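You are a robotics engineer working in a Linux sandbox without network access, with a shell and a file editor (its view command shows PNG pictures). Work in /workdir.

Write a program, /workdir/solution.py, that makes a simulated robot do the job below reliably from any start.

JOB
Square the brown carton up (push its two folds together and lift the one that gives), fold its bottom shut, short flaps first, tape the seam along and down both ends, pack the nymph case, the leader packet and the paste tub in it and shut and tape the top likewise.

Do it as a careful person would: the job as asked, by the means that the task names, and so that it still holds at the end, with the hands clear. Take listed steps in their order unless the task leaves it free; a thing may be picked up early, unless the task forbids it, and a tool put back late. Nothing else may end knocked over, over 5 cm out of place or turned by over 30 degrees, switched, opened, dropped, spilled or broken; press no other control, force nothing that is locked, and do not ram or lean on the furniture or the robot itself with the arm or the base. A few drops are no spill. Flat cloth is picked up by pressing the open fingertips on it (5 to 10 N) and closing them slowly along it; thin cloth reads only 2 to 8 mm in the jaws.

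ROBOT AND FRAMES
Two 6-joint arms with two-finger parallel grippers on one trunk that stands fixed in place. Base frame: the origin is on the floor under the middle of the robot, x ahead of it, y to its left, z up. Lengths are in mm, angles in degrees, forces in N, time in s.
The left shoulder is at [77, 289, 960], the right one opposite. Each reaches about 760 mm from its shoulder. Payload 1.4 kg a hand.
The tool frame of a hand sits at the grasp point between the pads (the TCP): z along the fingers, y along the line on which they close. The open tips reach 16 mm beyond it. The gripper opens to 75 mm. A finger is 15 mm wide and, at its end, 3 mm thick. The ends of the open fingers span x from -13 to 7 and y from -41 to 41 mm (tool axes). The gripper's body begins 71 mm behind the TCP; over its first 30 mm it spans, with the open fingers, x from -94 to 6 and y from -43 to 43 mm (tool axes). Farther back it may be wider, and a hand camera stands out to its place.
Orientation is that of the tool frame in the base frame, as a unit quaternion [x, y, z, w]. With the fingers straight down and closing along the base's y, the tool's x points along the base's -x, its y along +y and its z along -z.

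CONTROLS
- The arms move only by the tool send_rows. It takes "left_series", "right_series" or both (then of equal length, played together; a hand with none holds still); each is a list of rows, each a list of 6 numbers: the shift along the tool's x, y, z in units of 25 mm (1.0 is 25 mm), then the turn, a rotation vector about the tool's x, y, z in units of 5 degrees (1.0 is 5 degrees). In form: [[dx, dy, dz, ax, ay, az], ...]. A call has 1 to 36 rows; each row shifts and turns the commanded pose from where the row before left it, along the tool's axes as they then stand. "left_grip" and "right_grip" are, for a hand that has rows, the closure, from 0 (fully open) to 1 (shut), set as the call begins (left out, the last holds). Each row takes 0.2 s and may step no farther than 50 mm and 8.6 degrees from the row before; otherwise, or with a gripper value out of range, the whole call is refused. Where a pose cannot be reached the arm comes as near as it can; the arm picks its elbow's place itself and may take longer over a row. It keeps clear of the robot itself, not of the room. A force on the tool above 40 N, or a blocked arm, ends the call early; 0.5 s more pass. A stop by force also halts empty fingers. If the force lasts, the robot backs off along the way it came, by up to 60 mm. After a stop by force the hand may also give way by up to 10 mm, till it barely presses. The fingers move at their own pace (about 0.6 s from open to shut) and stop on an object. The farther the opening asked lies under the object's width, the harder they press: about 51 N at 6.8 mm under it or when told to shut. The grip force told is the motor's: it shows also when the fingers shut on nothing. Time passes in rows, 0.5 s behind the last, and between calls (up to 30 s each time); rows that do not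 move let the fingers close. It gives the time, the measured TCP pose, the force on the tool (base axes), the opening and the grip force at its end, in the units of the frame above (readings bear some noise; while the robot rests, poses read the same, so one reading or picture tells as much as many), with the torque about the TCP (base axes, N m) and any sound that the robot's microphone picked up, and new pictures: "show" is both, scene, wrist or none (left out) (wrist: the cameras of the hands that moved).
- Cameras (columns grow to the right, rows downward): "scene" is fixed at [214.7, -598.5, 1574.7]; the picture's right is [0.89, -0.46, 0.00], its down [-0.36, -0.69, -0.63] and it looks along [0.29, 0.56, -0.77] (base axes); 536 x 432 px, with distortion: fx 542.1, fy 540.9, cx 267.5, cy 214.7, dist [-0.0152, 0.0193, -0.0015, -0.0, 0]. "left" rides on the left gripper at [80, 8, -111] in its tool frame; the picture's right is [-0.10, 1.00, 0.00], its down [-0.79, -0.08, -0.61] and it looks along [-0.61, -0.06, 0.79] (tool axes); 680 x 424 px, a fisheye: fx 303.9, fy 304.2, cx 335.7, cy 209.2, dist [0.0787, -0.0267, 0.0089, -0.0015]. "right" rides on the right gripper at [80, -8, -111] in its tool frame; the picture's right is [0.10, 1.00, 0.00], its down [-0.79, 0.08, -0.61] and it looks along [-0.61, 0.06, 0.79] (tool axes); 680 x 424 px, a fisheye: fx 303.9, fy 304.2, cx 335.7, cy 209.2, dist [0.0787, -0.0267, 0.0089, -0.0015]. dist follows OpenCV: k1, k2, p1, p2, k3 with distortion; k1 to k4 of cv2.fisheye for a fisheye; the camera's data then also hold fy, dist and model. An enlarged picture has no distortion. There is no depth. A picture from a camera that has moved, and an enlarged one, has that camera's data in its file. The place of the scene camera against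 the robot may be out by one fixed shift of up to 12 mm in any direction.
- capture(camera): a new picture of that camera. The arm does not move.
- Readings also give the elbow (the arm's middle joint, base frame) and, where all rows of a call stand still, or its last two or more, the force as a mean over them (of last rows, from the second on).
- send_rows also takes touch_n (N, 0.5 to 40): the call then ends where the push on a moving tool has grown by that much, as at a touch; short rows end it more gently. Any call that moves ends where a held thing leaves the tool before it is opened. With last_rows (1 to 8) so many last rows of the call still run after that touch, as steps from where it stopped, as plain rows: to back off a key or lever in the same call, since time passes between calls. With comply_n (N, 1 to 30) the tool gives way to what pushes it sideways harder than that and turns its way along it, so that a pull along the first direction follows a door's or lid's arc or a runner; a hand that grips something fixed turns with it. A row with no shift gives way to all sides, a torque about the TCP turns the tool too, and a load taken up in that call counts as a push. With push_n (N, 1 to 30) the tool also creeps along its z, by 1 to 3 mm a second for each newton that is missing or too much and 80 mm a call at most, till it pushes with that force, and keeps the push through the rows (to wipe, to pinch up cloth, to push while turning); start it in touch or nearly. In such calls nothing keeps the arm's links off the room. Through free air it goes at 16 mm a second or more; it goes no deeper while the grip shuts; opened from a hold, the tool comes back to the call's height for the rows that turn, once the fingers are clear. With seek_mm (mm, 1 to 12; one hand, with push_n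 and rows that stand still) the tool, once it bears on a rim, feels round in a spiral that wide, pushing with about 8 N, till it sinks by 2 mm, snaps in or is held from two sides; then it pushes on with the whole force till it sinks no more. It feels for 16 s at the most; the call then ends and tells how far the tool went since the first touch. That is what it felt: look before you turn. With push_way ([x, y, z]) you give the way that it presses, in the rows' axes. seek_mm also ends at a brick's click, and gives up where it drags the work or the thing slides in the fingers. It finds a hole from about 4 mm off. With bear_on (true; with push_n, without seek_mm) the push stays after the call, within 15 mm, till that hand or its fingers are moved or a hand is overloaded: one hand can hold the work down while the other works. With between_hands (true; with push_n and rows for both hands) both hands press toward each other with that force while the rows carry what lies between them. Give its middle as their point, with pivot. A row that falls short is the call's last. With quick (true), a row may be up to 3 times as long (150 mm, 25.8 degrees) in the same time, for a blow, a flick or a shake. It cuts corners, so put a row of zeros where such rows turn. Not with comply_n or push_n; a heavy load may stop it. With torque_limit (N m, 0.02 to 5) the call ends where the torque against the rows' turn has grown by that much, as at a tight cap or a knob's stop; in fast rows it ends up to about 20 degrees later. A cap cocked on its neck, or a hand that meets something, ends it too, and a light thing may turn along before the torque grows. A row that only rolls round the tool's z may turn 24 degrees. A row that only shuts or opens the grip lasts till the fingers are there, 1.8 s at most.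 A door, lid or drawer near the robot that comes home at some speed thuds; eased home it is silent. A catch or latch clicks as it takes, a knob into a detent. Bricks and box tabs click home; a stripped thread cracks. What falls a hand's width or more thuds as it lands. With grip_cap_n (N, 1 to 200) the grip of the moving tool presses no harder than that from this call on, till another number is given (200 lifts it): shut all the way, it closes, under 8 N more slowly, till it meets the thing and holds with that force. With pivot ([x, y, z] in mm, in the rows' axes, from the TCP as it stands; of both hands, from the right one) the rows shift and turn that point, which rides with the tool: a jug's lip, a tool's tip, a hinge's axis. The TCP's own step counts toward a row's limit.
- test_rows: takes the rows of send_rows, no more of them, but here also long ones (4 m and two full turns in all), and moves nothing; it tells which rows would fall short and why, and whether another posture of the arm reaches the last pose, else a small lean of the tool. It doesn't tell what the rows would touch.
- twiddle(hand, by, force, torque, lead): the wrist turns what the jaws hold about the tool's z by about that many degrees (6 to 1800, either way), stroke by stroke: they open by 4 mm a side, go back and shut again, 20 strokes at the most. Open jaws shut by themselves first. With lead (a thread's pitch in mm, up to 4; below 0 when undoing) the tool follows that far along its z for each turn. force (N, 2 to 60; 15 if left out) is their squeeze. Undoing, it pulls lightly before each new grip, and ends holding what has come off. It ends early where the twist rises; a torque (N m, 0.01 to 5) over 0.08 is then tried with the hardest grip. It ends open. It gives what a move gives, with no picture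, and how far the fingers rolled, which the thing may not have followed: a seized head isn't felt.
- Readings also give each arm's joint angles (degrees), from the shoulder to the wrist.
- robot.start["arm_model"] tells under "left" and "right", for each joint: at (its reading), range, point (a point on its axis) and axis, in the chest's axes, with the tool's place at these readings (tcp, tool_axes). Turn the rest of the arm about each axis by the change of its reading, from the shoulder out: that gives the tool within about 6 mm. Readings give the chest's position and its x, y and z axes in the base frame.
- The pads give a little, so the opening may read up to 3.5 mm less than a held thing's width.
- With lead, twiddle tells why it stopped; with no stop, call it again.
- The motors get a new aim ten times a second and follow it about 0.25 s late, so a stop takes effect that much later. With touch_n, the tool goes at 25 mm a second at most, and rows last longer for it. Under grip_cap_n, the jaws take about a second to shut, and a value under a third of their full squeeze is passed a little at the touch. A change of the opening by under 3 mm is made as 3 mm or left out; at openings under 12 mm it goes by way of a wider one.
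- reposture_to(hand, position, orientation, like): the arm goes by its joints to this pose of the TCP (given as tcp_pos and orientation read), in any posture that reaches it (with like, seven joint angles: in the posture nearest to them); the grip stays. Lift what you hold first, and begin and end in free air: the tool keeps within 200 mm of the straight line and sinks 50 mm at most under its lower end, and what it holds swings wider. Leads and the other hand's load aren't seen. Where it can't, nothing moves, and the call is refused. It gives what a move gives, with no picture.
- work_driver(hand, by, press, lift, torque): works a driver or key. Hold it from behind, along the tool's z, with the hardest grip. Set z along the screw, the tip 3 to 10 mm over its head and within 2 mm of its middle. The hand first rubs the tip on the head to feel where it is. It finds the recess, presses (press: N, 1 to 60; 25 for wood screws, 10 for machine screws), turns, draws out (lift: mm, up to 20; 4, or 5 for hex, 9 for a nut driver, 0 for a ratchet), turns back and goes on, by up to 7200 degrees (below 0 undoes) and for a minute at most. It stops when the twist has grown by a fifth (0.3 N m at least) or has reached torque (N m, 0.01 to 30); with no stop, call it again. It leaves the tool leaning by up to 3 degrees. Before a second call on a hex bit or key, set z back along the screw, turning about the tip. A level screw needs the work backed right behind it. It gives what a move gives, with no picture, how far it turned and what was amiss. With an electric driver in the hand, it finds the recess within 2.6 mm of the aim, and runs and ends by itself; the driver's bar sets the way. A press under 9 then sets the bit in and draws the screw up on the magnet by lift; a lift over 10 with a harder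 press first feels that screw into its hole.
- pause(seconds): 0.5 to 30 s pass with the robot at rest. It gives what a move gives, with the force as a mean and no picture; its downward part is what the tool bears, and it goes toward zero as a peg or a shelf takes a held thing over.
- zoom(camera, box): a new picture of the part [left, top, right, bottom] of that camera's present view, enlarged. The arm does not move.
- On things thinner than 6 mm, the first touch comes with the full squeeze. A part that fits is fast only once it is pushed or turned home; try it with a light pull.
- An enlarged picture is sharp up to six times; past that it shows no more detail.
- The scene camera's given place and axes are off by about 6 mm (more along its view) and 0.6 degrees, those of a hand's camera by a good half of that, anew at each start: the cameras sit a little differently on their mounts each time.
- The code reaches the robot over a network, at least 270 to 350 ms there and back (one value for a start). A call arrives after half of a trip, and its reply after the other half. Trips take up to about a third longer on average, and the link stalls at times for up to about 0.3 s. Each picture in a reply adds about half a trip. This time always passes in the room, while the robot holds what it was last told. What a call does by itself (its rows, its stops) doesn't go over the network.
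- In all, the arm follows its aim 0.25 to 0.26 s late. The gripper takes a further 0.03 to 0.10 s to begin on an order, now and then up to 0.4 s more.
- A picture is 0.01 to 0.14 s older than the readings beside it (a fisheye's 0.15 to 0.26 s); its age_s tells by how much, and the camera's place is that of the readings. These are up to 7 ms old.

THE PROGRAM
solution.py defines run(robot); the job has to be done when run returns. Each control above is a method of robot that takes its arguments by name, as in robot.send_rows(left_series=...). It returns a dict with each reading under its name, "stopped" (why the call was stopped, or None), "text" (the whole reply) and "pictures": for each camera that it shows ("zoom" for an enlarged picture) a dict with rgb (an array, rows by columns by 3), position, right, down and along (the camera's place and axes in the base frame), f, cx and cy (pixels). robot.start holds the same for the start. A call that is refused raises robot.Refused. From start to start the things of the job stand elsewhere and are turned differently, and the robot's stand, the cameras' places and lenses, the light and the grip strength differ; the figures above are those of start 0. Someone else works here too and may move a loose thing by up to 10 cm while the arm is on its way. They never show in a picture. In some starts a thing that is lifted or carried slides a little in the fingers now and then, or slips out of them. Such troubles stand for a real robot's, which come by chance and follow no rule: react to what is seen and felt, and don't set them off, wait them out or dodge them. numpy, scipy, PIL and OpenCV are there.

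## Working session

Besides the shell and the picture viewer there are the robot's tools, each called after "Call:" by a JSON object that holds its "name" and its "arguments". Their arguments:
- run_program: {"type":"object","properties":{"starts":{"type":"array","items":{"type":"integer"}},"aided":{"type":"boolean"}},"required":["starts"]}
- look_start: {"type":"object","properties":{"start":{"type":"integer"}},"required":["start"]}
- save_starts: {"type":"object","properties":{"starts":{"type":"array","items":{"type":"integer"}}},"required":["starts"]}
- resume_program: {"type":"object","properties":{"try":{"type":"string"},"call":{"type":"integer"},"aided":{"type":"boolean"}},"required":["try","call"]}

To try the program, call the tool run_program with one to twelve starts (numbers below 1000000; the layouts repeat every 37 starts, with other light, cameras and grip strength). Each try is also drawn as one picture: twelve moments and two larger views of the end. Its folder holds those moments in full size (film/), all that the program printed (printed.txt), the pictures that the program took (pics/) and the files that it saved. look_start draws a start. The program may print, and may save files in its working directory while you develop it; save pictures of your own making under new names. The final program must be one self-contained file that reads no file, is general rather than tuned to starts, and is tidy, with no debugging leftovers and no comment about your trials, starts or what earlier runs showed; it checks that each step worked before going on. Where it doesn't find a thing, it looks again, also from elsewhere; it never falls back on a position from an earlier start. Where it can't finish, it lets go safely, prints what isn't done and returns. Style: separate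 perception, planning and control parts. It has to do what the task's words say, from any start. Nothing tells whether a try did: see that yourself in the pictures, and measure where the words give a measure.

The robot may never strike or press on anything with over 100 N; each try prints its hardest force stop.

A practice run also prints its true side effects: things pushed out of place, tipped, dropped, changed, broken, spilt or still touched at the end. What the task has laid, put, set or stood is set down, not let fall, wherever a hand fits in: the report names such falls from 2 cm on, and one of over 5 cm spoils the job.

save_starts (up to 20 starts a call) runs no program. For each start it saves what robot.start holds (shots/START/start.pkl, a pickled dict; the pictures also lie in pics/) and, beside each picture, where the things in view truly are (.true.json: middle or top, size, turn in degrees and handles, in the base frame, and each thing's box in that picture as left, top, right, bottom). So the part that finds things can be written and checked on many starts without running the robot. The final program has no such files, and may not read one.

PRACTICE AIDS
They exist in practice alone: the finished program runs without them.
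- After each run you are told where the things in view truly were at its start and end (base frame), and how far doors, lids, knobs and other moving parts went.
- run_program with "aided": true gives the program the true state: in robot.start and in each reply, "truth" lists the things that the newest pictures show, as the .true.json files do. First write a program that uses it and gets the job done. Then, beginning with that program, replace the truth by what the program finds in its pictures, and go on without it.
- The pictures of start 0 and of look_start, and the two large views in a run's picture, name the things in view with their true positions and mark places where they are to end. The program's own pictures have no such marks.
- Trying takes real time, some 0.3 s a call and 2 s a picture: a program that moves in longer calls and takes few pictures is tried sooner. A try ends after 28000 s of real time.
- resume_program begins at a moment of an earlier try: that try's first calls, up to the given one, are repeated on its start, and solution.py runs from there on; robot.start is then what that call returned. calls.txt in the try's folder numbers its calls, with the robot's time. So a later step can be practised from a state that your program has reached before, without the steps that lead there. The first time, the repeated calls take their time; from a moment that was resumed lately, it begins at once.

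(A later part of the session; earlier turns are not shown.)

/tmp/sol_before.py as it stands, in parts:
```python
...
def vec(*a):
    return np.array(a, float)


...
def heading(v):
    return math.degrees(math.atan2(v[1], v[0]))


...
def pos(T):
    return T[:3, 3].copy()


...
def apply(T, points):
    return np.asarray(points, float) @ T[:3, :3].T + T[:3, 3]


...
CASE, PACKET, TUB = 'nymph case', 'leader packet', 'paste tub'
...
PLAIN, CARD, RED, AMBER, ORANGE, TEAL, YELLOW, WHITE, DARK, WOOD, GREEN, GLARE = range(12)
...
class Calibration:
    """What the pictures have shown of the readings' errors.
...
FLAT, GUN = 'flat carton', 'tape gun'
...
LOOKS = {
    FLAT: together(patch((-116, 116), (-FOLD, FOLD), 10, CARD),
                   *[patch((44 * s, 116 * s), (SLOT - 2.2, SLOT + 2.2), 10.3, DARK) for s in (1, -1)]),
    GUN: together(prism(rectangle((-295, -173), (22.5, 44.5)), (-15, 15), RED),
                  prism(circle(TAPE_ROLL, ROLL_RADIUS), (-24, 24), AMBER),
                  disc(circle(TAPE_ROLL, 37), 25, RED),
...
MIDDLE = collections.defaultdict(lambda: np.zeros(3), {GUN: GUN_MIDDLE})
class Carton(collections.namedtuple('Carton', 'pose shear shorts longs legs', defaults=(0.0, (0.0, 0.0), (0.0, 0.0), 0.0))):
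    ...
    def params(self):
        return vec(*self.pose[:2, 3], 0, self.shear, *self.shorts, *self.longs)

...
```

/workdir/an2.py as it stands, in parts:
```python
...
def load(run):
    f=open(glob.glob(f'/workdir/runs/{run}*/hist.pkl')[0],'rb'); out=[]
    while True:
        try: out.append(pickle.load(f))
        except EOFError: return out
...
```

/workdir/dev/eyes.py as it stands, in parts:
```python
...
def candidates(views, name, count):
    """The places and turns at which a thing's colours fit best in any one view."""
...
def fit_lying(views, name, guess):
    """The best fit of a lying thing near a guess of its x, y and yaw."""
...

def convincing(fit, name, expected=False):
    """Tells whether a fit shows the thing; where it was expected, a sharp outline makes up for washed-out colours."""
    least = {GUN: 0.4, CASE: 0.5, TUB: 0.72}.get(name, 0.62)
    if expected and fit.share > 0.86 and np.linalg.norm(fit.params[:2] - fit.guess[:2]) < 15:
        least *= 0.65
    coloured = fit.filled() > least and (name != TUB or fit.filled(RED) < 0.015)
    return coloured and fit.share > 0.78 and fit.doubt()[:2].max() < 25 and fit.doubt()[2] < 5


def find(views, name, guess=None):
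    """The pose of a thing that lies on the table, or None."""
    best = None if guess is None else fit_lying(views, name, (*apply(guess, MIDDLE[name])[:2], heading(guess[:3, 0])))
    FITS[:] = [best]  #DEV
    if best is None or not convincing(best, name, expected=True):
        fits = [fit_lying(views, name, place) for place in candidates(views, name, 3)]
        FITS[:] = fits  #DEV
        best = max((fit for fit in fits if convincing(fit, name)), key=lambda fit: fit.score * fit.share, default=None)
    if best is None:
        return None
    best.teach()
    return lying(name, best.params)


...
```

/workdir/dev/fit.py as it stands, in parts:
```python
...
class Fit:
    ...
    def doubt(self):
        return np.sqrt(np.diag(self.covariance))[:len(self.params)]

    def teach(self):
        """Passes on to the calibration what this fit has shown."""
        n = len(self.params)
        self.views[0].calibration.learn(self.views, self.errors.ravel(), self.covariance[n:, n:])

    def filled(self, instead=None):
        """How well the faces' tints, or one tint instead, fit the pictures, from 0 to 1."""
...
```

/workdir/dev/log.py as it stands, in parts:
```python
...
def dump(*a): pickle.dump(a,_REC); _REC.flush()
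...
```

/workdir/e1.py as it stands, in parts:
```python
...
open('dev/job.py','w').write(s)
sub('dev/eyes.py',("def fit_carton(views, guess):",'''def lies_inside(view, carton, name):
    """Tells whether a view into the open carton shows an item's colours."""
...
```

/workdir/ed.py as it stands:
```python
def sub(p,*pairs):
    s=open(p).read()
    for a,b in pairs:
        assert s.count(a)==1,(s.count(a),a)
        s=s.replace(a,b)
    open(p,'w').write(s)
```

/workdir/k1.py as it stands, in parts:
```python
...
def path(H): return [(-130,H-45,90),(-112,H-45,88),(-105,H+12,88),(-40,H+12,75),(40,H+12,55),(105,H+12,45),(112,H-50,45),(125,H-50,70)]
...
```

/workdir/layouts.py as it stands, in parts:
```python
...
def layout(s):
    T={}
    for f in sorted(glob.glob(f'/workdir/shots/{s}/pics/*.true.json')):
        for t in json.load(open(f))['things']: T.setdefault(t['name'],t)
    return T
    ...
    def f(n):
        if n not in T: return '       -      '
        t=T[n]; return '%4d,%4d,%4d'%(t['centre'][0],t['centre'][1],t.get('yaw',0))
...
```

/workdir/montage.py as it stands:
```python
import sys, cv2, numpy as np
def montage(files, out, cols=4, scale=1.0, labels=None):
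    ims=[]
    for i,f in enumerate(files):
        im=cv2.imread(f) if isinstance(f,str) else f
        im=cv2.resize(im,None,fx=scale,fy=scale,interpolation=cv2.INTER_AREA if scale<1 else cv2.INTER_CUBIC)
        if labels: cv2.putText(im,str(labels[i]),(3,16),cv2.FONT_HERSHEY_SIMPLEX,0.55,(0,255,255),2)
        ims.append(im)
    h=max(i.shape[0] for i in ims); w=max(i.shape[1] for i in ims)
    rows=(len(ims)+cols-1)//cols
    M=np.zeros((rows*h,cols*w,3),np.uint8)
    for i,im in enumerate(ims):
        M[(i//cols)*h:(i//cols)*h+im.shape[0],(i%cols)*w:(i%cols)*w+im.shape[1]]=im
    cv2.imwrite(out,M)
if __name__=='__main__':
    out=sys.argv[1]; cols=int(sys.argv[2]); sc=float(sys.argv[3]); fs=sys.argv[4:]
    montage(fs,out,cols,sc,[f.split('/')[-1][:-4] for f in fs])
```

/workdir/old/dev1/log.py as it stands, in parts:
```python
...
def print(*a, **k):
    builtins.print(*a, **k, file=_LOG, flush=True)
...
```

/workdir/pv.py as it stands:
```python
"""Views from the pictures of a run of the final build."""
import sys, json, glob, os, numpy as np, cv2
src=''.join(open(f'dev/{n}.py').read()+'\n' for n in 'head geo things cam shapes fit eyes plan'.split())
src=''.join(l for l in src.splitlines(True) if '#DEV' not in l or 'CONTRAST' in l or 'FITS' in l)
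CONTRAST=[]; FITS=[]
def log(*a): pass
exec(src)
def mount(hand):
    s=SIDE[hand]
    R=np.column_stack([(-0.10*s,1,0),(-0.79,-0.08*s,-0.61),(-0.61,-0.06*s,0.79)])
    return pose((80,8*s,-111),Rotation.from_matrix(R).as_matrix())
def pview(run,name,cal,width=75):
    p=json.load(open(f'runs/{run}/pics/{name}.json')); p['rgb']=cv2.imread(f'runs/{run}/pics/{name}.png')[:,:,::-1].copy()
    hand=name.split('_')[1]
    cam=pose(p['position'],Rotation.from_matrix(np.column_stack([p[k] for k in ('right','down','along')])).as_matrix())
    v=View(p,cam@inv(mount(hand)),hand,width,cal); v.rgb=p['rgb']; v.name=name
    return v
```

View /workdir/view/a.png

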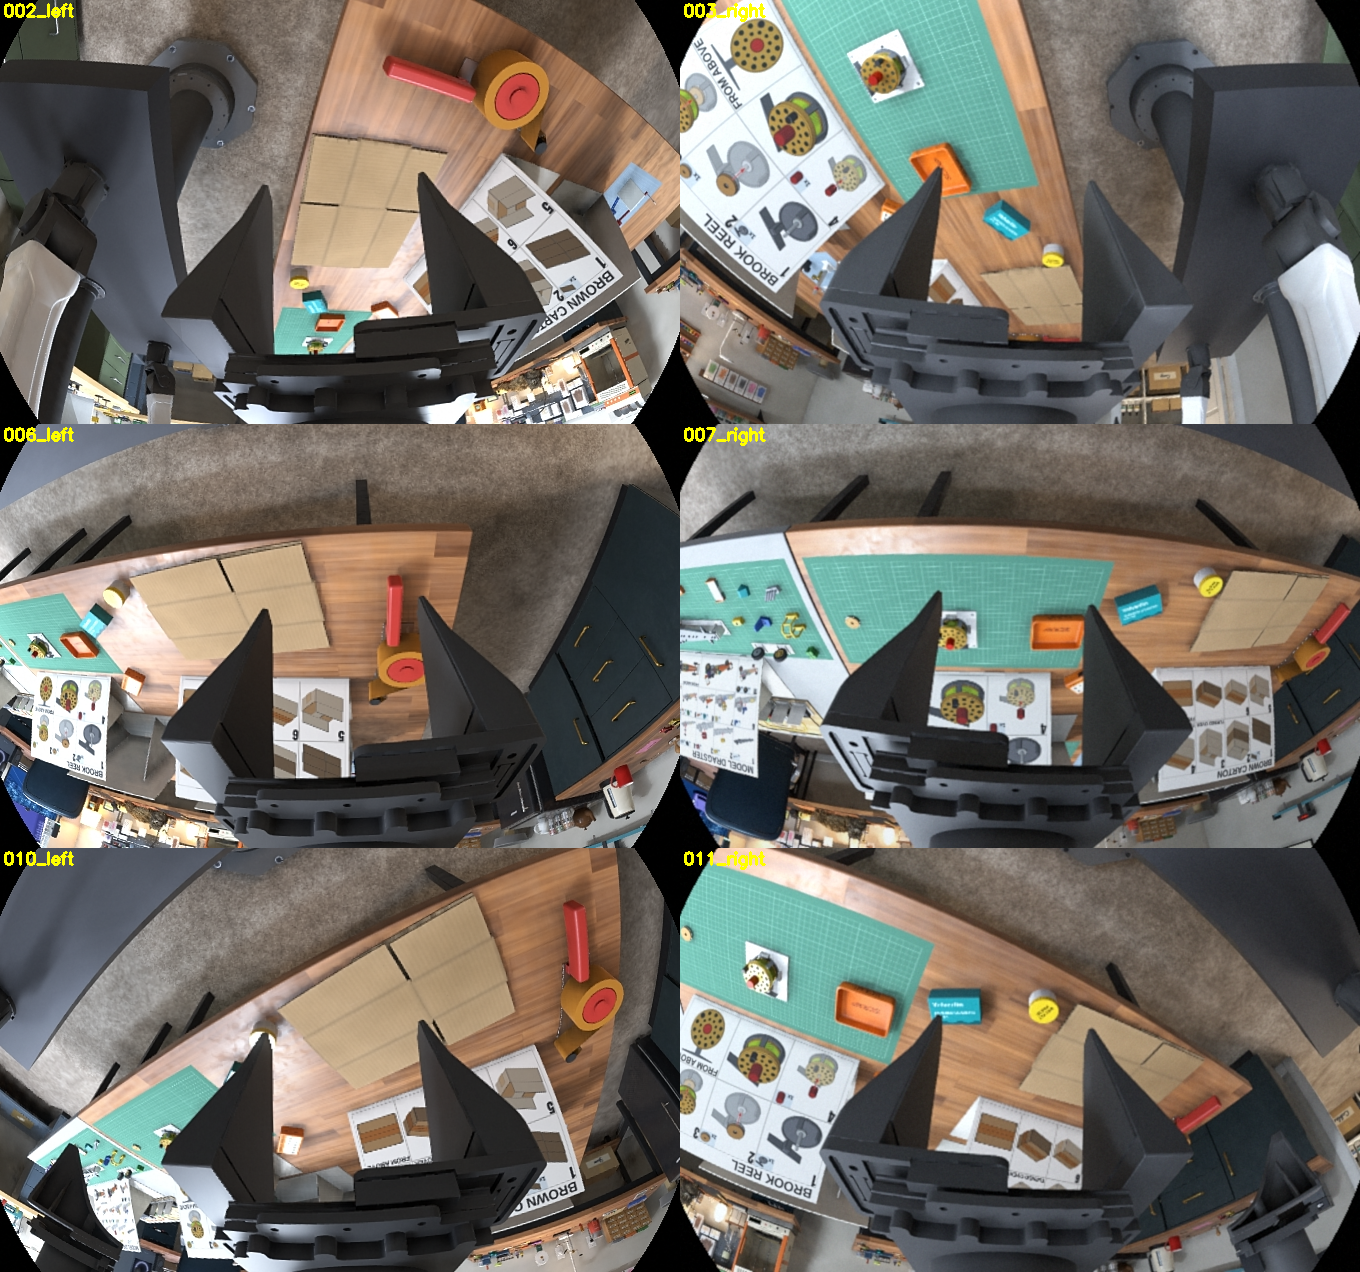

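```bash
cd /workdir && nproc; ls shots | tr '\n' ' '; echo; ls runs | tail -150 | tr '\n' ' '; echo; ls shots/36 shots/36/pics; grep -n "GLOSSY" dev/*.py | head; sed -n 55,100p dev/plan.py; cat layouts.py | head -30
```

```text
2
0 1 10 11 12 13 14 15 16 17 18 19 2 20 21 22 23 24 25 26 27 28 29 3 30 31 32 33 34 35 36 4 5 6 7 8 9 
020_start20 021_start20 022_start20 023_start20 024_start20 025_start20 026_start20 027_start20 028_start20 029_start20 030_start20 031_start20 032_start20 033_start20 034_start20 035_start20 036_start20 037_start20 038_start20 039_start20 040_start20 041_start20 042_start20 043_start20 044_start20 045_start20 046_start20 047_start20 048_start20 049_start20 050_start20 051_start20 052_start20 053_start20 054_start17 054_start6 055_start22 056_start6 057_start10 058_start10 059_start10 060_start10 061_start10 062_start10 063_start10 064_start10 065_start10 066_start10 067_start10 068_start10 069_start10 070_start10 071_start10 072_start10 073_start10 074_start10 075_start17 075_start3 075_start34 076_start0 076_start18 076_start3 077_start0 077_start17 077_start18 077_start3 078_start0 078_start17 078_start18 078_start3 079_start0 079_start17 079_start18 079_start3 080_start17 081_start0 082_start0 082_start10 083_start10 084_start10 085_start10 086_start37 086_start40 086_start54 086_start55 086_start59 086_start71 087_start1 087_start11 087_start19 087_start37 087_start4 087_start59 087_start7 087_start71 088_start71 089_start71 090_start0 091_start11 092_start11 093_start11 094_start12 094_start14 094_start23 094_start31 094_start4 094_start5 094_start71 094_start8 095_start13 095_start15 095_start21 095_start24 095_start27 095_start33 095_start35 095_start9 096_start35 097_start136 097_start137 097_start139 097_start141 098_start186 098_start196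 098_start202 098_start203 098_start204 098_start214 098_start217 098_start221 099_start221 100_start186 100_start221 100_start39 100_start43 100_start53 100_start57 101_start221 102_start301 102_start312 102_start333 102_start352 102_start364 102_start366 103_start307 103_start319 103_start325 103_start367 103_start368 103_start369 
shots/36:
pics
start.pkl

shots/36/pics:
000_left.json
000_left.png
000_left.true.json
000_right.json
000_right.png
000_right.true.json
000_scene.json
000_scene.png
000_scene.true.json
dev/cam.py:4:GLOSSY = (YELLOW, TEAL)
dev/cam.py:31:    for k in GLOSSY:
dev/fit.py:254:            fits.append(np.maximum(view.tints[wanted, row, column], 0.7 * np.isin(wanted, GLOSSY) * view.washed_out[row, column]))
def viewpoints(hands, target):
    """A first and a second choice of poses from which to look at a target."""
    if len(hands) > 1:
        return [{h: watching(h, target, -SIDE[h] * 62, *how) for h in hands} for how in ((47, 385), (56, 420))]
    hand, = hands
    away = (target - shoulder(hand))[:2]
    slant, distance = (np.interp(np.linalg.norm(away), (250, 700), ends) for ends in ((25, 55), (320, 390)))
    return [{hand: watching(hand, target, heading(away) - SIDE[hand] * turn, slant, distance + more)}
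            for turn, more in ((10, 0), (35, 50))]


def surveying(hand, x, y, bearing):
    return pose((x, SIDE[hand] * y, TABLE + 305), rot(Z, -SIDE[hand] * bearing) @ leaning(10, 0))


OVERVIEWS = (((330, 490, 70), (245, 430, 0), (280, 170, 25)),
             ((300, 400, 0), (400, 300, 80), (250, 120, -20)))


def parked(hand):
    return surveying(hand, 280, 380, 0)


def work_spot(edge, back):
    """Where the carton is shut: well on the table, clear of what stands behind, in reach of both arms.

    The seam runs to the right of the right forearm, so that the tape gun passes it.
    """
    x = max(edge + 100, min(405, back - 210), 352)
    y = np.interp(x, (352, 448), (55, 22)) + np.clip(0.9 * (x + 210 - back), 0, 42)
    return vec(x, y, heading(vec(x, y, 0) - shoulder('right')) - 11.5)


# the flat carton

def slide_pose(hand, F, at):
    """Fingertips on the flat carton, at this point of it."""
    tip = apply(F, np.r_[at, 11])
    return reachable(hand, tip_at(tip, rot(Z, heading(tip - shoulder(hand))) @ leaning(30, 0)), 15)


def short_of(back, F, share):
    """The flat carton's pose, drawn back by this share of what it would run into the thing behind."""
    return shifted(F, -X * share * max(0.0, footprint(F, FLAT_SIZE)[:, 0].max() + 12 - back))


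import json,glob,numpy as np
def layout(s):
    T={}
    for f in sorted(glob.glob(f'/workdir/shots/{s}/pics/*.true.json')):
        for t in json.load(open(f))['things']: T.setdefault(t['name'],t)
    return T
if __name__=='__main__':
  for s in range(37):
    T=layout(s)
    def f(n):
        if n not in T: return '       -      '
        t=T[n]; return '%4d,%4d,%4d'%(t['centre'][0],t['centre'][1],t.get('yaw',0))
    print('%2d'%s,'|'.join(f(n) for n in ('brown carton','red tape gun','nymph case','leader packet','paste tub','scrap tray','carton leaflet')))
```

```bash
cd /workdir && export OMP_NUM_THREADS=1 && python3 layouts.py && cat > tw.py <<'E'
from pv import *
from layouts import layout
import pickle, multiprocessing as mp
np.set_printoptions(precision=1,suppress=True,linewidth=200)
def row(f): return dict(p=f.params.copy(),score=f.score,share=f.share,filled=f.filled(),white=f.filled(WHITE),orange=f.filled(ORANGE),ok=convincing(f,CASE))
def one(R):
    s=int(R.split('start')[1])%37; T=layout(s)
    names=sorted(os.path.basename(f)[:-4] for f in glob.glob(f'runs/{R}/pics/*.png') if os.path.basename(f)[:3]!='000' and 'scene' not in f)[:6]
    if len(names)<6 or [n.split('_')[1] for n in names]!=['left','right']*3 or int(names[-1][:3])>14: return None
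    cal=Calibration(); views=[pview(R,n,cal) for n in names]
    find(views,FLAT); find(views,GUN)
    c=T['nymph case']; t=T.get('scrap tray')
    out={'run':R,'case':row(fit_lying(views,CASE,(*c['centre'][:2],c.get('yaw',0)))),'c':c['centre']}
    if t: out['tray']=row(fit_lying(views,CASE,(*t['centre'][:2],t.get('yaw',0))))
    A=find(views,CASE); out['found']=None if A is None else np.linalg.norm(pos(A)[:2]-c['centre'][:2])
    return out
if __name__=='__main__':
    runs=[r for r in sorted(os.listdir('runs')) if int(r[:3])>=86]
    with mp.Pool(2) as p: res=[r for r in p.map(one,runs,1) if r]
    pickle.dump(res,open('tw.pkl','wb'))
    for r in res:
        def s(k):
            if k not in r: return ''
            d=r[k]; return '%s sc%4d sh%.2f f%.2f w%.2f o%.2f %s'%(k,d['score'],d['share'],d['filled'],d['white'],d['orange'],'OK' if d['ok'] else '--')
        print(r['run'][:3],r['run'][9:].rjust(3),'%4d %4d'%tuple(r['c'][:2]),s('case'),'|',s('tray'),'| miss',None if r['found'] is None else round(r['found']))
E
timeout 560 python3 tw.py
```

```text
 0        -      | 554, 315,   0| 622,-329,-147| 481,-345,  33| 418,-247, 153| 560,-455, -87|       -      
 1  502, 208, -94|       -      | 491,-242,-171| 419,-133, -95| 541,-152, 124| 510,-355, -87|       -      
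 2  435, 130, -90|       -      | 590,-235, -94| 450,-216, -98| 334,-270,-135| 460,-405, -87|       -      
 3  372, 325, -79| 422, 532,   2| 582, -89,  87| 324,  -5,  12| 255, -86,-126| 410,-255, -87| 631, 235, -92
 4  385, 180, -90|       -      | 525,-198, -67| 388,-249,-156| 273,-220,  48| 410,-355, -87| 649, 110, -90
 5  465, 113, -76|       -      | 674,-245,-110| 564,-214, 142| 338,-233, 150| 510,-355, -87|       -      
 6  491, 254,-121|       -      | 537,-120, -77| 392,-150,-120| 579,  73, -80| 510,-255, -87|       -      
 7        -      | 376, 464,   4| 559,-158, 158| 422,-140,-155| 310,-161,-160| 410,-305, -87|       -      
 8        -      |       -      | 421, -62,  90| 382,-199, -83| 514, -43,-161|       -      |       -      
 9        -      |       -      | 596,-183, 109| 492,-209, -32| 303,-208, 107| 460,-355, -87|       -      
10        -      | 454, 415,   0| 603,-208, 153| 381,-120, 108| 294,-128,-130| 460,-355, -87| 699, 110, -90
11  390, 297, -80|       -      | 524,   7,  94| 388,-159,  59| 369, -15, 108| 510,-255, -87|       -      
12  407, 189, -79| 506, 401,   0| 347,-264, 180| 440,-130, 142| 287,-144, 120| 460,-355, -87| 673,  98, -93
13  416, 159,-113| 557, 429,  -3| 320,-122,  40| 552,-203, 116| 322,-240, 146|       -      | 681,  74, -88
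14  427, 113, -83| 467, 383, -11| 611,-216,  90| 507,-206,-164| 393,-212,-110| 460,-405, -87|       -      
15        -      |       -      | 559,-139,-163| 442,-168,  12| 422, -41, -67| 510,-305, -87|       -      
16  435, 180, -90|       -      | 541,-203,  88| 449,-127, 157| 350,-242,  60|       -      |       -      
17  389,  40,  87|       -      | 508,-248, -73| 371,-201,  71| 310,-293,-174| 460,-405, -87|       -      
18  380, 105, -86| 536, 331,   4| 532,-246,-132| 309,-317, -77| 360,-214, 132| 460,-455, -87| 699,  10, -90
19  535, 130, -90| 554, 365,   0| 444,-172,-100| 559,-257,  84| 560,-153, 114| 560,-405, -87|       -      
20  435, 180, -90|       -      | 571,-183,-118| 448,-245, -86| 355,-228,  38| 460,-355, -87|       -      
21  431, 277, -80|       -      | 686,-155, -20| 506,-136, -39| 448,  11, 132|       -      |       -      
22        -      |       -      | 711,-124, 111| 546, -87,-126| 410, -60,  59|       -      |       -      
23  370, 237,-100|       -      | 349, -96, -26| 498,-118, -70| 239, -94, 105| 410,-305, -87|       -      
24  485, 230, -90|       -      | 506,-148,  86| 334, -43,  86| 403, -85,  93| 510,-305, -87|       -      
25        -      |       -      | 605,-185, 170| 456,-186,  73| 334,-205, -86| 460,-355, -87|       -      
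26  416, 115, -83|       -      | 660,-217,  66| 418,-204,  77| 337,-246,  31| 460,-355, -87| 690, 105, -90
27        -      | 423, 398,  -2| 601,-276,  -4| 323,-280, 175| 276,-178, 169|       -      |       -      
28  406, 268, -98|       -      | 614,-108, 177| 477, -77,-111| 321,-198,  85| 460,-305, -87|       -      
29  457, 123,-110|       -      | 619,-238,  62| 348,-236,  14| 327,-136,  88| 460,-405, -87| 695,  71, -91
30  408, 226,-102|       -      | 622,-141, 160| 410,-138, -64| 302, -34, -75| 460,-305, -87|       -      
31  472, 224, -97|       -      | 737,-190,-146| 566,-130,-159| 610,  -4,  34|       -      |       -      
32        -      |       -      | 661,-189, -12| 516,-173,-162| 396, -75,-129| 460,-305, -87|       -      
33  546, 252, -99|       -      | 676,-117,  23| 494,-115, -86| 417, -92, 114| 560,-305, -87|       -      
34  517, 253, -88|       -      | 733,-157,-100| 545, -88,  62| 456, -47, -73|       -      |       -      
35  456, 203, -78|       -      | 584,-111, -35| 456,-172,-152| 592,-225,-179|       -      |       -      
36        -      |       -      | 711,-206, -44| 480,-164, 118| 412, -42, -14|       -      |       -      
086  37  622 -329 case sc 688 sh0.97 f0.81 w0.37 o0.44 OK | tray sc 704 sh0.86 f0.53 w0.00 o0.90 OK | miss 3
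086  40  582  -89 case sc 546 sh0.96 f0.75 w0.40 o0.37 OK | tray sc 669 sh0.88 f0.46 w0.00 o0.88 -- | miss 4
086  54  508 -248 case sc 755 sh0.97 f0.82 w0.36 o0.48 OK | tray sc 683 sh0.87 f0.47 w0.00 o0.90 -- | miss 8
086  55  532 -246 case sc 700 sh0.97 f0.82 w0.35 o0.48 OK | tray sc 705 sh0.88 f0.45 w0.00 o0.88 -- | miss 7
086  59  711 -124 case sc  88 sh0.81 f0.65 w0.22 o0.43 -- |  | miss None
086  71  733 -157 case sc   0 sh0.00 f0.00 w0.00 o0.00 -- |  | miss None
087   1  491 -242 case sc 669 sh0.96 f0.74 w0.38 o0.39 OK | tray sc 721 sh0.89 f0.48 w0.00 o0.80 -- | miss 4
087  11  524    7 case sc 591 sh0.96 f0.77 w0.37 o0.41 OK | tray sc 532 sh0.88 f0.59 w0.00 o0.96 OK | miss 5
087  19  444 -172 case sc 726 sh0.96 f0.71 w0.42 o0.33 OK | tray sc 693 sh0.89 f0.45 w0.00 o0.69 -- | miss 9
087  37  622 -329 case sc 682 sh0.97 f0.81 w0.38 o0.44 OK | tray sc 702 sh0.92 f0.53 w0.00 o0.89 OK | miss 2
087   4  525 -198 case sc 618 sh0.97 f0.80 w0.32 o0.49 OK | tray sc 693 sh0.90 f0.42 w0.00 o0.83 -- | miss 8
087  59  711 -124 case sc  87 sh0.81 f0.68 w0.23 o0.45 -- |  | miss None
087   7  559 -158 case sc 476 sh0.95 f0.72 w0.29 o0.43 OK | tray sc 655 sh0.83 f0.46 w0.00 o0.88 -- | miss 5
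087  71  733 -157 case sc   0 sh0.00 f0.00 w0.00 o0.00 -- |  | miss None
094  12  347 -264 case sc1174 sh0.98 f0.75 w0.47 o0.32 OK | tray sc 682 sh0.89 f0.47 w0.00 o0.85 -- | miss 5
094  14  611 -216 case sc 319 sh0.93 f0.72 w0.27 o0.45 OK | tray sc 672 sh0.87 f0.45 w0.00 o0.89 -- | miss 13
094  23  349  -96 case sc1072 sh0.98 f0.79 w0.45 o0.38 OK | tray sc 699 sh0.89 f0.47 w0.00 o0.93 -- | miss 4
094  31  737 -190 case sc  82 sh0.79 f0.62 w0.19 o0.43 -- |  | miss None
094   4  525 -198 case sc 620 sh0.97 f0.80 w0.32 o0.49 OK | tray sc 692 sh0.90 f0.43 w0.00 o0.84 -- | miss 8
094   5  674 -245 case sc 164 sh0.90 f0.73 w0.31 o0.44 OK | tray sc 678 sh0.89 f0.49 w0.00 o0.84 -- | miss None
094  71  733 -157 case sc   0 sh0.00 f0.00 w0.00 o0.00 -- |  | miss None
094   8  421  -62 case sc 609 sh0.93 f0.70 w0.43 o0.33 OK |  | miss 4
095  13  320 -122 case sc1017 sh0.98 f0.80 w0.46 o0.35 OK |  | miss 0
095  15  559 -139 case sc 423 sh0.94 f0.71 w0.41 o0.34 OK | tray sc 639 sh0.88 f0.43 w0.00 o0.73 -- | miss 6
095  21  686 -155 case sc  42 sh0.67 f0.72 w0.14 o0.60 -- |  | miss None
095  24  506 -148 case sc 939 sh0.98 f0.80 w0.35 o0.45 OK | tray sc 621 sh0.90 f0.53 w0.00 o0.94 OK | miss 5
095  27  601 -276 case sc 575 sh0.96 f0.73 w0.41 o0.35 OK |  | miss 13
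095  33  676 -117 case sc 125 sh0.87 f0.80 w0.54 o0.27 OK | tray sc 603 sh0.92 f0.51 w0.00 o0.85 OK | miss 5
095  35  584 -111 case sc 294 sh0.94 f0.78 w0.51 o0.29 OK |  | miss 12
095   9  596 -183 case sc 319 sh0.94 f0.74 w0.24 o0.49 OK | tray sc 669 sh0.87 f0.50 w0.00 o0.95 OK | miss 6
097 136  605 -185 case sc 101 sh0.83 f0.72 w0.18 o0.54 -- | tray sc 676 sh0.88 f0.42 w0.00 o0.78 -- | miss None
097 137  660 -217 case sc 112 sh0.83 f0.79 w0.21 o0.58 OK | tray sc 731 sh0.88 f0.47 w0.00 o0.80 -- | miss 9
097 139  614 -108 case sc 192 sh0.89 f0.75 w0.39 o0.36 OK | tray sc 698 sh0.93 f0.47 w0.00 o0.78 -- | miss 4
097 141  622 -141 case sc 120 sh0.86 f0.64 w0.35 o0.32 OK | tray sc 693 sh0.95 f0.38 w0.00 o0.58 -- | miss 10
098 186  491 -242 case sc 738 sh0.97 f0.86 w0.38 o0.49 OK | tray sc 663 sh0.89 f0.52 w0.00 o0.97 OK | miss 3
098 196  524    7 case sc 578 sh0.96 f0.73 w0.40 o0.35 OK | tray sc 556 sh0.86 f0.56 w0.00 o0.93 OK | miss 5
098 202  508 -248 case sc 717 sh0.97 f0.77 w0.33 o0.45 OK | tray sc 727 sh0.89 f0.46 w0.00 o0.83 -- | miss 6
098 203  532 -246 case sc 656 sh0.97 f0.76 w0.33 o0.43 OK | tray sc 747 sh0.88 f0.41 w0.00 o0.74 -- | miss 4
098 204  444 -172 case sc 912 sh0.97 f0.77 w0.42 o0.39 OK | tray sc 728 sh0.92 f0.50 w0.00 o0.84 OK | miss 3
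098 214  619 -238 case sc 365 sh0.94 f0.75 w0.22 o0.54 OK | tray sc 685 sh0.87 f0.49 w0.00 o0.92 -- | miss 7
098 217  661 -189 case sc  14 sh0.44 f0.39 w0.00 o0.39 -- | tray sc 646 sh0.89 f0.53 w0.00 o0.97 OK | miss None
098 221  711 -206 case sc   0 sh0.00 f0.00 w0.00 o0.00 -- |  | miss None
100 186  491 -242 case sc 743 sh0.97 f0.87 w0.38 o0.48 OK | tray sc 674 sh0.89 f0.51 w0.00 o0.97 OK | miss 3
100 221  711 -206 case sc   0 sh0.00 f0.00 w0.00 o0.00 -- |  | miss None
100  39  590 -235 case sc 371 sh0.94 f0.84 w0.29 o0.55 OK | tray sc 672 sh0.88 f0.48 w0.00 o0.92 -- | miss 8
100  43  537 -120 case sc 473 sh0.96 f0.73 w0.43 o0.35 OK | tray sc 619 sh0.88 f0.44 w0.00 o0.72 -- | miss 4
100  53  541 -203 case sc 738 sh0.97 f0.76 w0.37 o0.40 OK |  | miss 2
100  57  571 -183 case sc 403 sh0.96 f0.69 w0.32 o0.39 OK | tray sc 693 sh0.94 f0.38 w0.00 o0.58 -- | miss 8
102 301  674 -245 case sc 195 sh0.91 f0.73 w0.29 o0.45 OK | tray sc 682 sh0.88 f0.49 w0.00 o0.86 -- | miss 5
102 312  541 -203 case sc 775 sh0.97 f0.81 w0.37 o0.45 OK |  | miss 3
102 333  622 -329 case sc 696 sh0.97 f0.76 w0.38 o0.38 OK | tray sc 688 sh0.90 f0.52 w0.00 o0.93 OK | miss 7
102 352  444 -172 case sc 883 sh0.97 f0.77 w0.38 o0.42 OK | tray sc 676 sh0.89 f0.53 w0.00 o0.93 OK | miss 8
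102 364  737 -190 case sc  65 sh0.75 f0.77 w0.20 o0.58 -- |  | miss None
102 366  676 -117 case sc 111 sh0.86 f0.76 w0.58 o0.21 OK | tray sc 625 sh0.93 f0.43 w0.01 o0.63 -- | miss 7
103 307  524    7 case sc 526 sh0.94 f0.70 w0.40 o0.32 OK | tray sc 623 sh0.90 f0.48 w0.00 o0.79 -- | miss 5
103 319  349  -96 case sc 998 sh0.98 f0.77 w0.46 o0.36 OK | tray sc 711 sh0.90 f0.34 w0.00 o0.65 -- | miss 1
103 325  619 -238 case sc 412 sh0.94 f0.79 w0.26 o0.54 OK | tray sc 667 sh0.85 f0.49 w0.00 o0.92 -- | miss 9
103 367  733 -157 case sc   0 sh0.00 f0.00 w0.00 o0.00 -- |  | miss None
103 368  584 -111 case sc 292 sh0.94 f0.72 w0.47 o0.27 OK |  | miss 12
103 369  711 -206 case sc   0 sh0.00 f0.00 w0.00 o0.00 -- |  | miss 190
```

```bash
cd /workdir && export OMP_NUM_THREADS=1 && python3 - <<'E'
from ed import sub
sub('dev/eyes.py',("""    coloured = fit.filled() > least and (name != TUB or fit.filled(RED) < 0.015)
    return coloured and fit.share > 0.78 and fit.doubt()[:2].max() < 25 and fit.doubt()[2] < 5
""","""    outlined = fit.share > 0.78 and fit.doubt()[:2].max() < 25 and fit.doubt()[2] < 5
    return outlined and fit.filled() > least and not look_alike(fit, name)
"""),("""def convincing(fit, name, expected=False):""",'''def look_alike(fit, name):
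    """Tells an orange tray from the case by the missing label, and a yellow reel from the tub by its red knob."""
    return name == CASE and fit.filled(WHITE) < 0.08 or name == TUB and fit.filled(RED) > 0.015


def convincing(fit, name, expected=False):'''))
E
cat > tx.py <<'E'
from pv import *
from layouts import layout
import pickle, multiprocessing as mp
np.set_printoptions(precision=0,suppress=True,linewidth=200)
TRUE={FLAT:'brown carton',GUN:'red tape gun',CASE:CASE,PACKET:PACKET,TUB:TUB}
def survey_names(R):
    names=sorted(os.path.basename(f)[:-4] for f in glob.glob(f'runs/{R}/pics/*.png') if os.path.basename(f)[:3]!='000' and 'scene' not in f)[:12]
    ok=lambda ns,last: len(ns)%6==0 and ns and [n.split('_')[1] for n in ns]==['left','right']*(len(ns)//2) and int(ns[-1][:3])<=last
    if len(names)==12 and ok(names,27): return names
    return names[:6] if ok(names[:6],14) else None
def one(R):
    names=survey_names(R)
    if not names: return None
    cal=Calibration(); views=[pview(R,n,cal) for n in names]; out={'run':R,'n':len(names)}
    for name in LOOKS:
        fits=[fit_lying(views,name,pl) for pl in candidates(views,name,5)]
        out[name]=[dict(p=f.params.copy(),score=f.score,share=f.share,filled=f.filled(),white=f.filled(WHITE),red=f.filled(RED),doubt=f.doubt(),ok=convincing(f,name)) for f in fits]
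        best=max((f for f in fits if convincing(f,name)),key=lambda f:f.score*f.share,default=None)
        if best: best.teach()
    pickle.dump(out,open(f'/tmp/tx_{R}.pkl','wb'))
    return out
if __name__=='__main__':
    runs=[r for r in sorted(os.listdir('runs')) if int(r[:3])>=94]
    with mp.Pool(2) as p: res=[r for r in p.map(one,runs,1) if r]
    pickle.dump(res,open('tx.pkl','wb'))
E
time timeout 3000 python3 tx.py
```

```text
real	3m57.524s
user	7m41.077s
sys	0m1.983s
```

```bash
cd /workdir && cat > tx2.py <<'E'
import pickle, numpy as np
np.set_printoptions(precision=0,suppress=True,linewidth=200)
res=pickle.load(open('tx.pkl','rb'))
for name in ('flat carton','tape gun','nymph case','leader packet','paste tub'):
    print('==',name)
    T=[];near=[]
    for r in res:
        fits=r[name]; good=[f for f in fits if f['ok']]
        if not good: print('  NONE',r['run'],r['n']); continue
        b=max(good,key=lambda f:f['score']*f['share']); rank=min(i for i,f in enumerate(fits) if f['ok'] and np.linalg.norm(f['p'][:2]-b['p'][:2])<25)
        T.append((b['share'],b['filled'],b['white'],rank))
        if rank>0 or r['n']==12 and name=='nymph case': print('  rank',rank,r['run'],r['n'],b['p'],'sc%d sh%.2f f%.2f w%.2f'%(b['score'],b['share'],b['filled'],b['white']))
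        for f in fits:
            if np.linalg.norm(f['p'][:2]-b['p'][:2])>30:
                if f['ok']: print('  FALSE',r['run'],f['p'],'sc%d sh%.2f f%.2f w%.2f r%.3f'%(f['score'],f['share'],f['filled'],f['white'],f['red']))
                elif f['share']>0.7: near.append((f['filled'],r['run'],f['p'],'sc%d sh%.2f f%.2f w%.2f r%.3f'%(f['score'],f['share'],f['filled'],f['white'],f['red']),f['doubt']))
    T=np.array(T); print('  true min share %.2f filled %.2f white %.2f'%tuple(T[:,:3].min(0)),len(T))
    for n in sorted(near,key=lambda n:-n[0])[:6]: print('  near',*n[1:])
E
python3 tx2.py
```

```text
== flat carton
  FALSE 098_start186 [483. 102.  -5.] sc567 sh0.79 f0.85 w0.11 r0.000
  FALSE 100_start186 [483. 102.  -5.] sc570 sh0.79 f0.86 w0.10 r0.000
  true min share 0.95 filled 0.72 white 0.04 46
== tape gun
  FALSE 094_start12 [555. 375.  94.] sc889 sh0.79 f0.45 w0.08 r0.269
  FALSE 094_start14 [535. 364. 131.] sc976 sh0.83 f0.43 w0.05 r0.281
  FALSE 094_start23 [462. 451. 135.] sc1178 sh0.86 f0.44 w0.11 r0.296
  FALSE 094_start71 [640. 504. 127.] sc1161 sh0.82 f0.58 w0.00 r0.197
  FALSE 095_start13 [627. 420. 136.] sc1011 sh0.85 f0.47 w0.01 r0.253
  FALSE 095_start35 [622. 403.  93.] sc939 sh0.78 f0.46 w0.02 r0.234
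  FALSE 097_start136 [567. 409.  90.] sc958 sh0.81 f0.42 w0.19 r0.249
  FALSE 097_start139 [507. 551. 239.] sc778 sh0.78 f0.49 w0.22 r0.292
  FALSE 097_start141 [520. 522. 233.] sc808 sh0.79 f0.49 w0.21 r0.300
  FALSE 097_start141 [540. 475. 141.] sc924 sh0.84 f0.41 w0.19 r0.255
  FALSE 098_start186 [574. 404. 100.] sc1239 sh0.86 f0.64 w0.00 r0.249
  FALSE 098_start196 [562. 588. 210.] sc575 sh0.84 f0.49 w0.22 r0.201
  FALSE 098_start202 [549. 334.  96.] sc815 sh0.78 f0.41 w0.14 r0.263
  FALSE 098_start203 [595. 314. 106.] sc731 sh0.81 f0.43 w0.07 r0.279
  FALSE 098_start214 [621. 379. 128.] sc1239 sh0.87 f0.66 w0.04 r0.253
  FALSE 098_start217 [533. 505. 232.] sc1487 sh0.79 f0.65 w0.00 r0.321
  FALSE 098_start217 [547. 450. 127.] sc1634 sh0.79 f0.56 w0.02 r0.266
  FALSE 100_start186 [590. 420. 136.] sc1253 sh0.82 f0.66 w0.00 r0.262
  FALSE 100_start57 [522. 412. 142.] sc1034 sh0.86 f0.41 w0.10 r0.287
  FALSE 102_start312 [525. 412. 143.] sc1055 sh0.82 f0.44 w0.04 r0.283
  FALSE 103_start325 [625. 373. 130.] sc1028 sh0.85 f0.49 w0.05 r0.255
  FALSE 103_start369 [642. 485. 134.] sc1098 sh0.82 f0.62 w0.02 r0.254
  true min share 0.98 filled 0.55 white 0.00 46
  near 098_start214 [618. 424. 208.] sc1139 sh0.76 f0.68 w0.02 r0.269 [5. 5. 1.]
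  near 095_start21 [557. 524. 252.] sc1367 sh0.72 f0.66 w0.00 r0.262 [4. 4. 1.]
  near 095_start21 [590. 478. 147.] sc1431 sh0.77 f0.66 w0.00 r0.262 [4. 4. 1.]
  near 103_start369 [620. 537. 239.] sc951 sh0.71 f0.64 w0.01 r0.291 [6. 6. 1.]
  near 098_start186 [563. 471. 247.] sc1147 sh0.70 f0.63 w0.00 r0.252 [5. 5. 1.]
  near 095_start24 [567. 498. 211.] sc902 sh0.76 f0.53 w0.07 r0.290 [5. 5. 1.]
== nymph case
  rank 0 094_start31 12 [ 729. -197.  214.] sc301 sh0.93 f0.67 w0.34
  rank 0 094_start5 12 [ 671. -244.  250.] sc514 sh0.93 f0.69 w0.45
  rank 0 094_start71 12 [ 733. -156.  258.] sc280 sh0.93 f0.87 w0.36
  rank 0 094_start8 12 [420. -65.  89.] sc2119 sh0.97 f0.72 w0.47
  rank 0 095_start21 12 [ 683. -150.  341.] sc339 sh0.94 f0.84 w0.32
  NONE 097_start136 6
  rank 1 098_start214 6 [ 611. -235.   64.] sc372 sh0.94 f0.75 w0.21
  rank 0 098_start217 12 [ 650. -191.  348.] sc491 sh0.96 f0.83 w0.36
  rank 0 098_start221 12 [ 706. -210.  315.] sc242 sh0.94 f0.68 w0.44
  rank 0 100_start221 12 [ 706. -211.  315.] sc242 sh0.94 f0.68 w0.43
  rank 0 102_start364 12 [ 727. -186.  214.] sc283 sh0.93 f0.71 w0.38
  rank 0 103_start367 12 [ 723. -162.  257.] sc458 sh0.95 f0.81 w0.35
  NONE 103_start369 6
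  true min share 0.83 filled 0.67 white 0.20 44
  near 103_start319 [ 395. -304.  453.] sc707 sh0.91 f0.34 w0.00 r0.095 [4. 4. 1.]
  near 098_start202 [ 444. -575.   -3.] sc320 sh0.80 f0.33 w0.46 r0.000 [7. 6. 2.]
  near 094_start5 [ 499. -524.    1.] sc436 sh0.77 f0.31 w0.45 r0.011 [5. 4. 1.]
  near 102_start301 [569. 459. 198.] sc335 sh0.71 f0.27 w0.07 r0.289 [5. 5. 2.]
  near 094_start4 [432. 424. 470.] sc480 sh0.78 f0.26 w0.11 r0.367 [4. 4. 1.]
  near 094_start14 [ 572. -210.   90.] sc217 sh0.73 f0.25 w0.11 r0.000 [7. 6. 3.]
== leader packet
  true min share 0.88 filled 0.80 white 0.01 46
  near 094_start8 [420. -67.  89.] sc552 sh0.95 f0.29 w0.50 r0.002 [3. 3. 1.]
  near 094_start5 [ 668. -249.   71.] sc198 sh0.90 f0.26 w0.45 r0.000 [6. 5. 2.]
  near 095_start33 [ 666. -120.   21.] sc48 sh0.80 f0.24 w0.56 r0.000 [11.  8.  4.]
  near 098_start204 [ 440. -177.   81.] sc343 sh0.94 f0.23 w0.44 r0.004 [4. 4. 2.]
  near 097_start141 [ 477. -496.   92.] sc269 sh0.88 f0.23 w0.55 r0.024 [6. 5. 2.]
  near 097_start141 [ 478. -498.   91.] sc268 sh0.88 f0.23 w0.54 r0.025 [6. 5. 2.]
== paste tub
  FALSE 098_start203 [ 446. -650.    0.] sc89 sh0.83 f0.75 w0.00 r0.012
  true min share 0.91 filled 0.78 white 0.00 46
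  near 095_start27 [ 443. -608.    0.] sc96 sh0.83 f0.83 w0.00 r0.027 [8. 6. 0.]
  near 103_start325 [ 446. -603.    0.] sc110 sh0.84 f0.81 w0.00 r0.045 [8. 6. 0.]
  near 098_start202 [ 449. -607.    0.] sc101 sh0.84 f0.76 w0.00 r0.040 [8. 7. 0.]
  near 100_start39 [ 451. -606.    0.] sc104 sh0.84 f0.74 w0.00 r0.051 [8. 7. 0.]
  near 094_start14 [ 445. -604.    0.] sc100 sh0.86 f0.72 w0.00 r0.068 [8. 7. 0.]
  near 094_start12 [ 451. -547.    0.] sc261 sh0.92 f0.69 w0.01 r0.066 [6. 4. 0.]
```

```bash
cd /workdir && export OMP_NUM_THREADS=1 && python3 - <<'E'
from ed import sub
sub('dev/eyes.py',("""    best = None if guess is None else fit_lying(views, name, (*apply(guess, MIDDLE[name])[:2], heading(guess[:3, 0])))
    FITS[:] = [best]  #DEV
    if best is None or not convincing(best, name, expected=True):
        fits = [fit_lying(views, name, place) for place in candidates(views, name, 3)]
        FITS[:] = fits  #DEV
        best = max((fit for fit in fits if convincing(fit, name)), key=lambda fit: fit.score * fit.share, default=None)
    if best is None:
        return None
    best.teach()
""","""    good = []
    FITS[:] = []  #DEV
    if guess is not None:
        fit = fit_lying(views, name, (*apply(guess, MIDDLE[name])[:2], heading(guess[:3, 0])))
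        FITS[:] = [fit]  #DEV
        good = [fit] if convincing(fit, name, expected=True) else []
    if not good or name in (FLAT, GUN) and good[0].share < 0.9:
        fits = [fit_lying(views, name, place) for place in candidates(views, name, 3)]
        FITS.extend(fits)  #DEV
        good += [fit for fit in fits if convincing(fit, name)]
    if not good:
        return None
    best = max(good, key=lambda fit: fit.score * fit.share)
    best.teach()
"""))
E
cat > ty.py <<'E'
from pv import *
import pickle, multiprocessing as mp
np.set_printoptions(precision=0,suppress=True,linewidth=200)
def one(R):
    names=sorted(os.path.basename(f)[:-4] for f in glob.glob(f'runs/{R}/pics/*.png') if os.path.basename(f)[:3]!='000' and 'scene' not in f and 'zoom' not in f)
    if len(names)<60: return []
    cal=Calibration(); out=[]
    vs=[pview(R,n,cal) for n in names[:6]]; find(vs,FLAT)
    for prev,n in zip(names[5:],names[6:]):
        if 'right' not in n or ('left' in prev and int(n[:3])-int(prev[:3])==1): continue
        v=pview(R,n,cal)
        if pos(v.camera)[1]>-60: continue
        f=fit_lying([v],CASE,candidates([v],CASE,1)[0])
        if f.share>0.78 and f.filled()>0.33: out.append((R,n,f.params.copy(),f.share,f.filled(),f.filled(WHITE),f.filled(ORANGE),np.linalg.norm(pos(v.camera)-vec(*f.params[:2],743))))
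    return out
if __name__=='__main__':
    runs=[r for r in sorted(os.listdir('runs')) if int(r[:3])>=94]
    with mp.Pool(2) as p: res=sum(p.map(one,runs,1),[])
    pickle.dump(res,open('ty.pkl','wb'))
    print(len(res))
    for r in sorted(res,key=lambda r:r[5]):
        if r[5]<0.3: print(r[0],r[1],r[2],'sh%.2f f%.2f w%.2f o%.2f d%d'%r[3:])
E
time timeout 3000 python3 ty.py; grep -n "FITS" dev/spy.py dev/log.py dev/main.py | head
```

```text
426
098_start214 042_right [ 438. -367.  359.] sh0.84 f0.45 w0.00 o0.53 d306
100_start53 371_right [ 440. -365.  456.] sh0.86 f0.34 w0.00 o0.41 d269
102_start364 517_right [ 530. -331.   89.] sh0.87 f0.36 w0.00 o0.59 d276
098_start221 433_right [ 539. -313.  458.] sh0.92 f0.42 w0.00 o0.52 d308
102_start366 429_right [ 538. -312.  455.] sh0.94 f0.43 w0.00 o0.53 d305
097_start137 383_right [ 444. -360.  452.] sh0.94 f0.39 w0.00 o0.46 d288
094_start8 423_right [ 496. -314.  271.] sh0.91 f0.35 w0.00 o0.51 d446
094_start4 350_right [ 405. -344.  275.] sh0.90 f0.43 w0.00 o0.45 d306
102_start333 412_right [ 538. -430.   89.] sh0.89 f0.48 w0.00 o0.60 d357
095_start15 462_right [ 509. -291.  183.] sh0.89 f0.49 w0.00 o0.55 d442
100_start221 523_right [ 557. -287.  185.] sh0.80 f0.34 w0.01 o0.47 d486
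098_start221 457_right [ 558. -291.  175.] sh0.80 f0.34 w0.02 o0.46 d485
103_start369 019_right [ 542. -283.   87.] sh0.89 f0.55 w0.13 o0.56 d350
103_start367 062_right [ 736. -162.  433.] sh0.91 f0.80 w0.23 o0.63 d465
098_start217 049_right [ 648. -202.  -11.] sh0.92 f0.85 w0.24 o0.61 d600
098_start196 040_right [521.   8. 454.] sh0.92 f0.78 w0.26 o0.52 d432
095_start21 047_right [ 676. -163.  522.] sh0.91 f0.75 w0.27 o0.54 d623
095_start21 071_right [ 680. -157.  522.] sh0.92 f0.73 w0.27 o0.52 d598
098_start214 034_right [ 615. -241.  423.] sh0.93 f0.81 w0.27 o0.54 d550
103_start368 403_right [440.  36. 308.] sh0.82 f0.59 w0.27 o0.32 d332
098_start214 037_right [ 618. -231.  423.] sh0.94 f0.79 w0.28 o0.51 d497
097_start139 036_right [ 623. -111.  178.] sh0.92 f0.85 w0.28 o0.58 d619
103_start307 060_right [515.   3. 454.] sh0.93 f0.80 w0.28 o0.52 d584
098_start196 060_right [517.   2. 453.] sh0.93 f0.81 w0.28 o0.54 d581
094_start71 026_right [ 726. -164.  433.] sh0.90 f0.76 w0.29 o0.50 d526
103_start367 079_right [ 729. -173.  254.] sh0.95 f0.88 w0.29 o0.60 d308
095_start9 036_right [ 593. -190.  469.] sh0.93 f0.77 w0.29 o0.48 d556
103_start367 046_right [ 799. -173.  438.] sh0.91 f0.78 w0.29 o0.58 d710
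100_start39 034_right [ 594. -245.  266.] sh0.93 f0.86 w0.30 o0.58 d535
094_start71 051_right [ 743. -158.  254.] sh0.91 f0.89 w0.30 o0.60 d492
094_start71 048_right [ 802. -173.  438.] sh0.91 f0.78 w0.30 o0.57 d714
103_start367 026_right [ 723. -165.  434.] sh0.91 f0.76 w0.30 o0.48 d523
094_start14 034_right [ 614. -228.  449.] sh0.92 f0.73 w0.30 o0.45 d567
102_start301 049_right [ 685. -245.  250.] sh0.92 f0.83 w0.30 o0.55 d607
094_start5 060_right [ 683. -248.  249.] sh0.92 f0.77 w0.30 o0.49 d601
dev/spy.py:2:def _fits(): return ' '.join(f'[{f.score:.0f} {f.share:.2f} {f.filled():.2f}]' for f in FITS)
dev/log.py:3:_LOG = open('log.txt', 'w'); _REC = open('rec.pkl', 'wb'); SEEN=[]; _N=[0]; FITS=[]; CONTRAST=[]
real	5m19.791s
user	10m12.799s
sys	0m2.463s
```

```bash
cd /workdir && python3 montage.py view/a.png 2 0.9 runs/103_start369/pics/019_right.png runs/103_start367/pics/062_right.png
```

```text
(no output)
```

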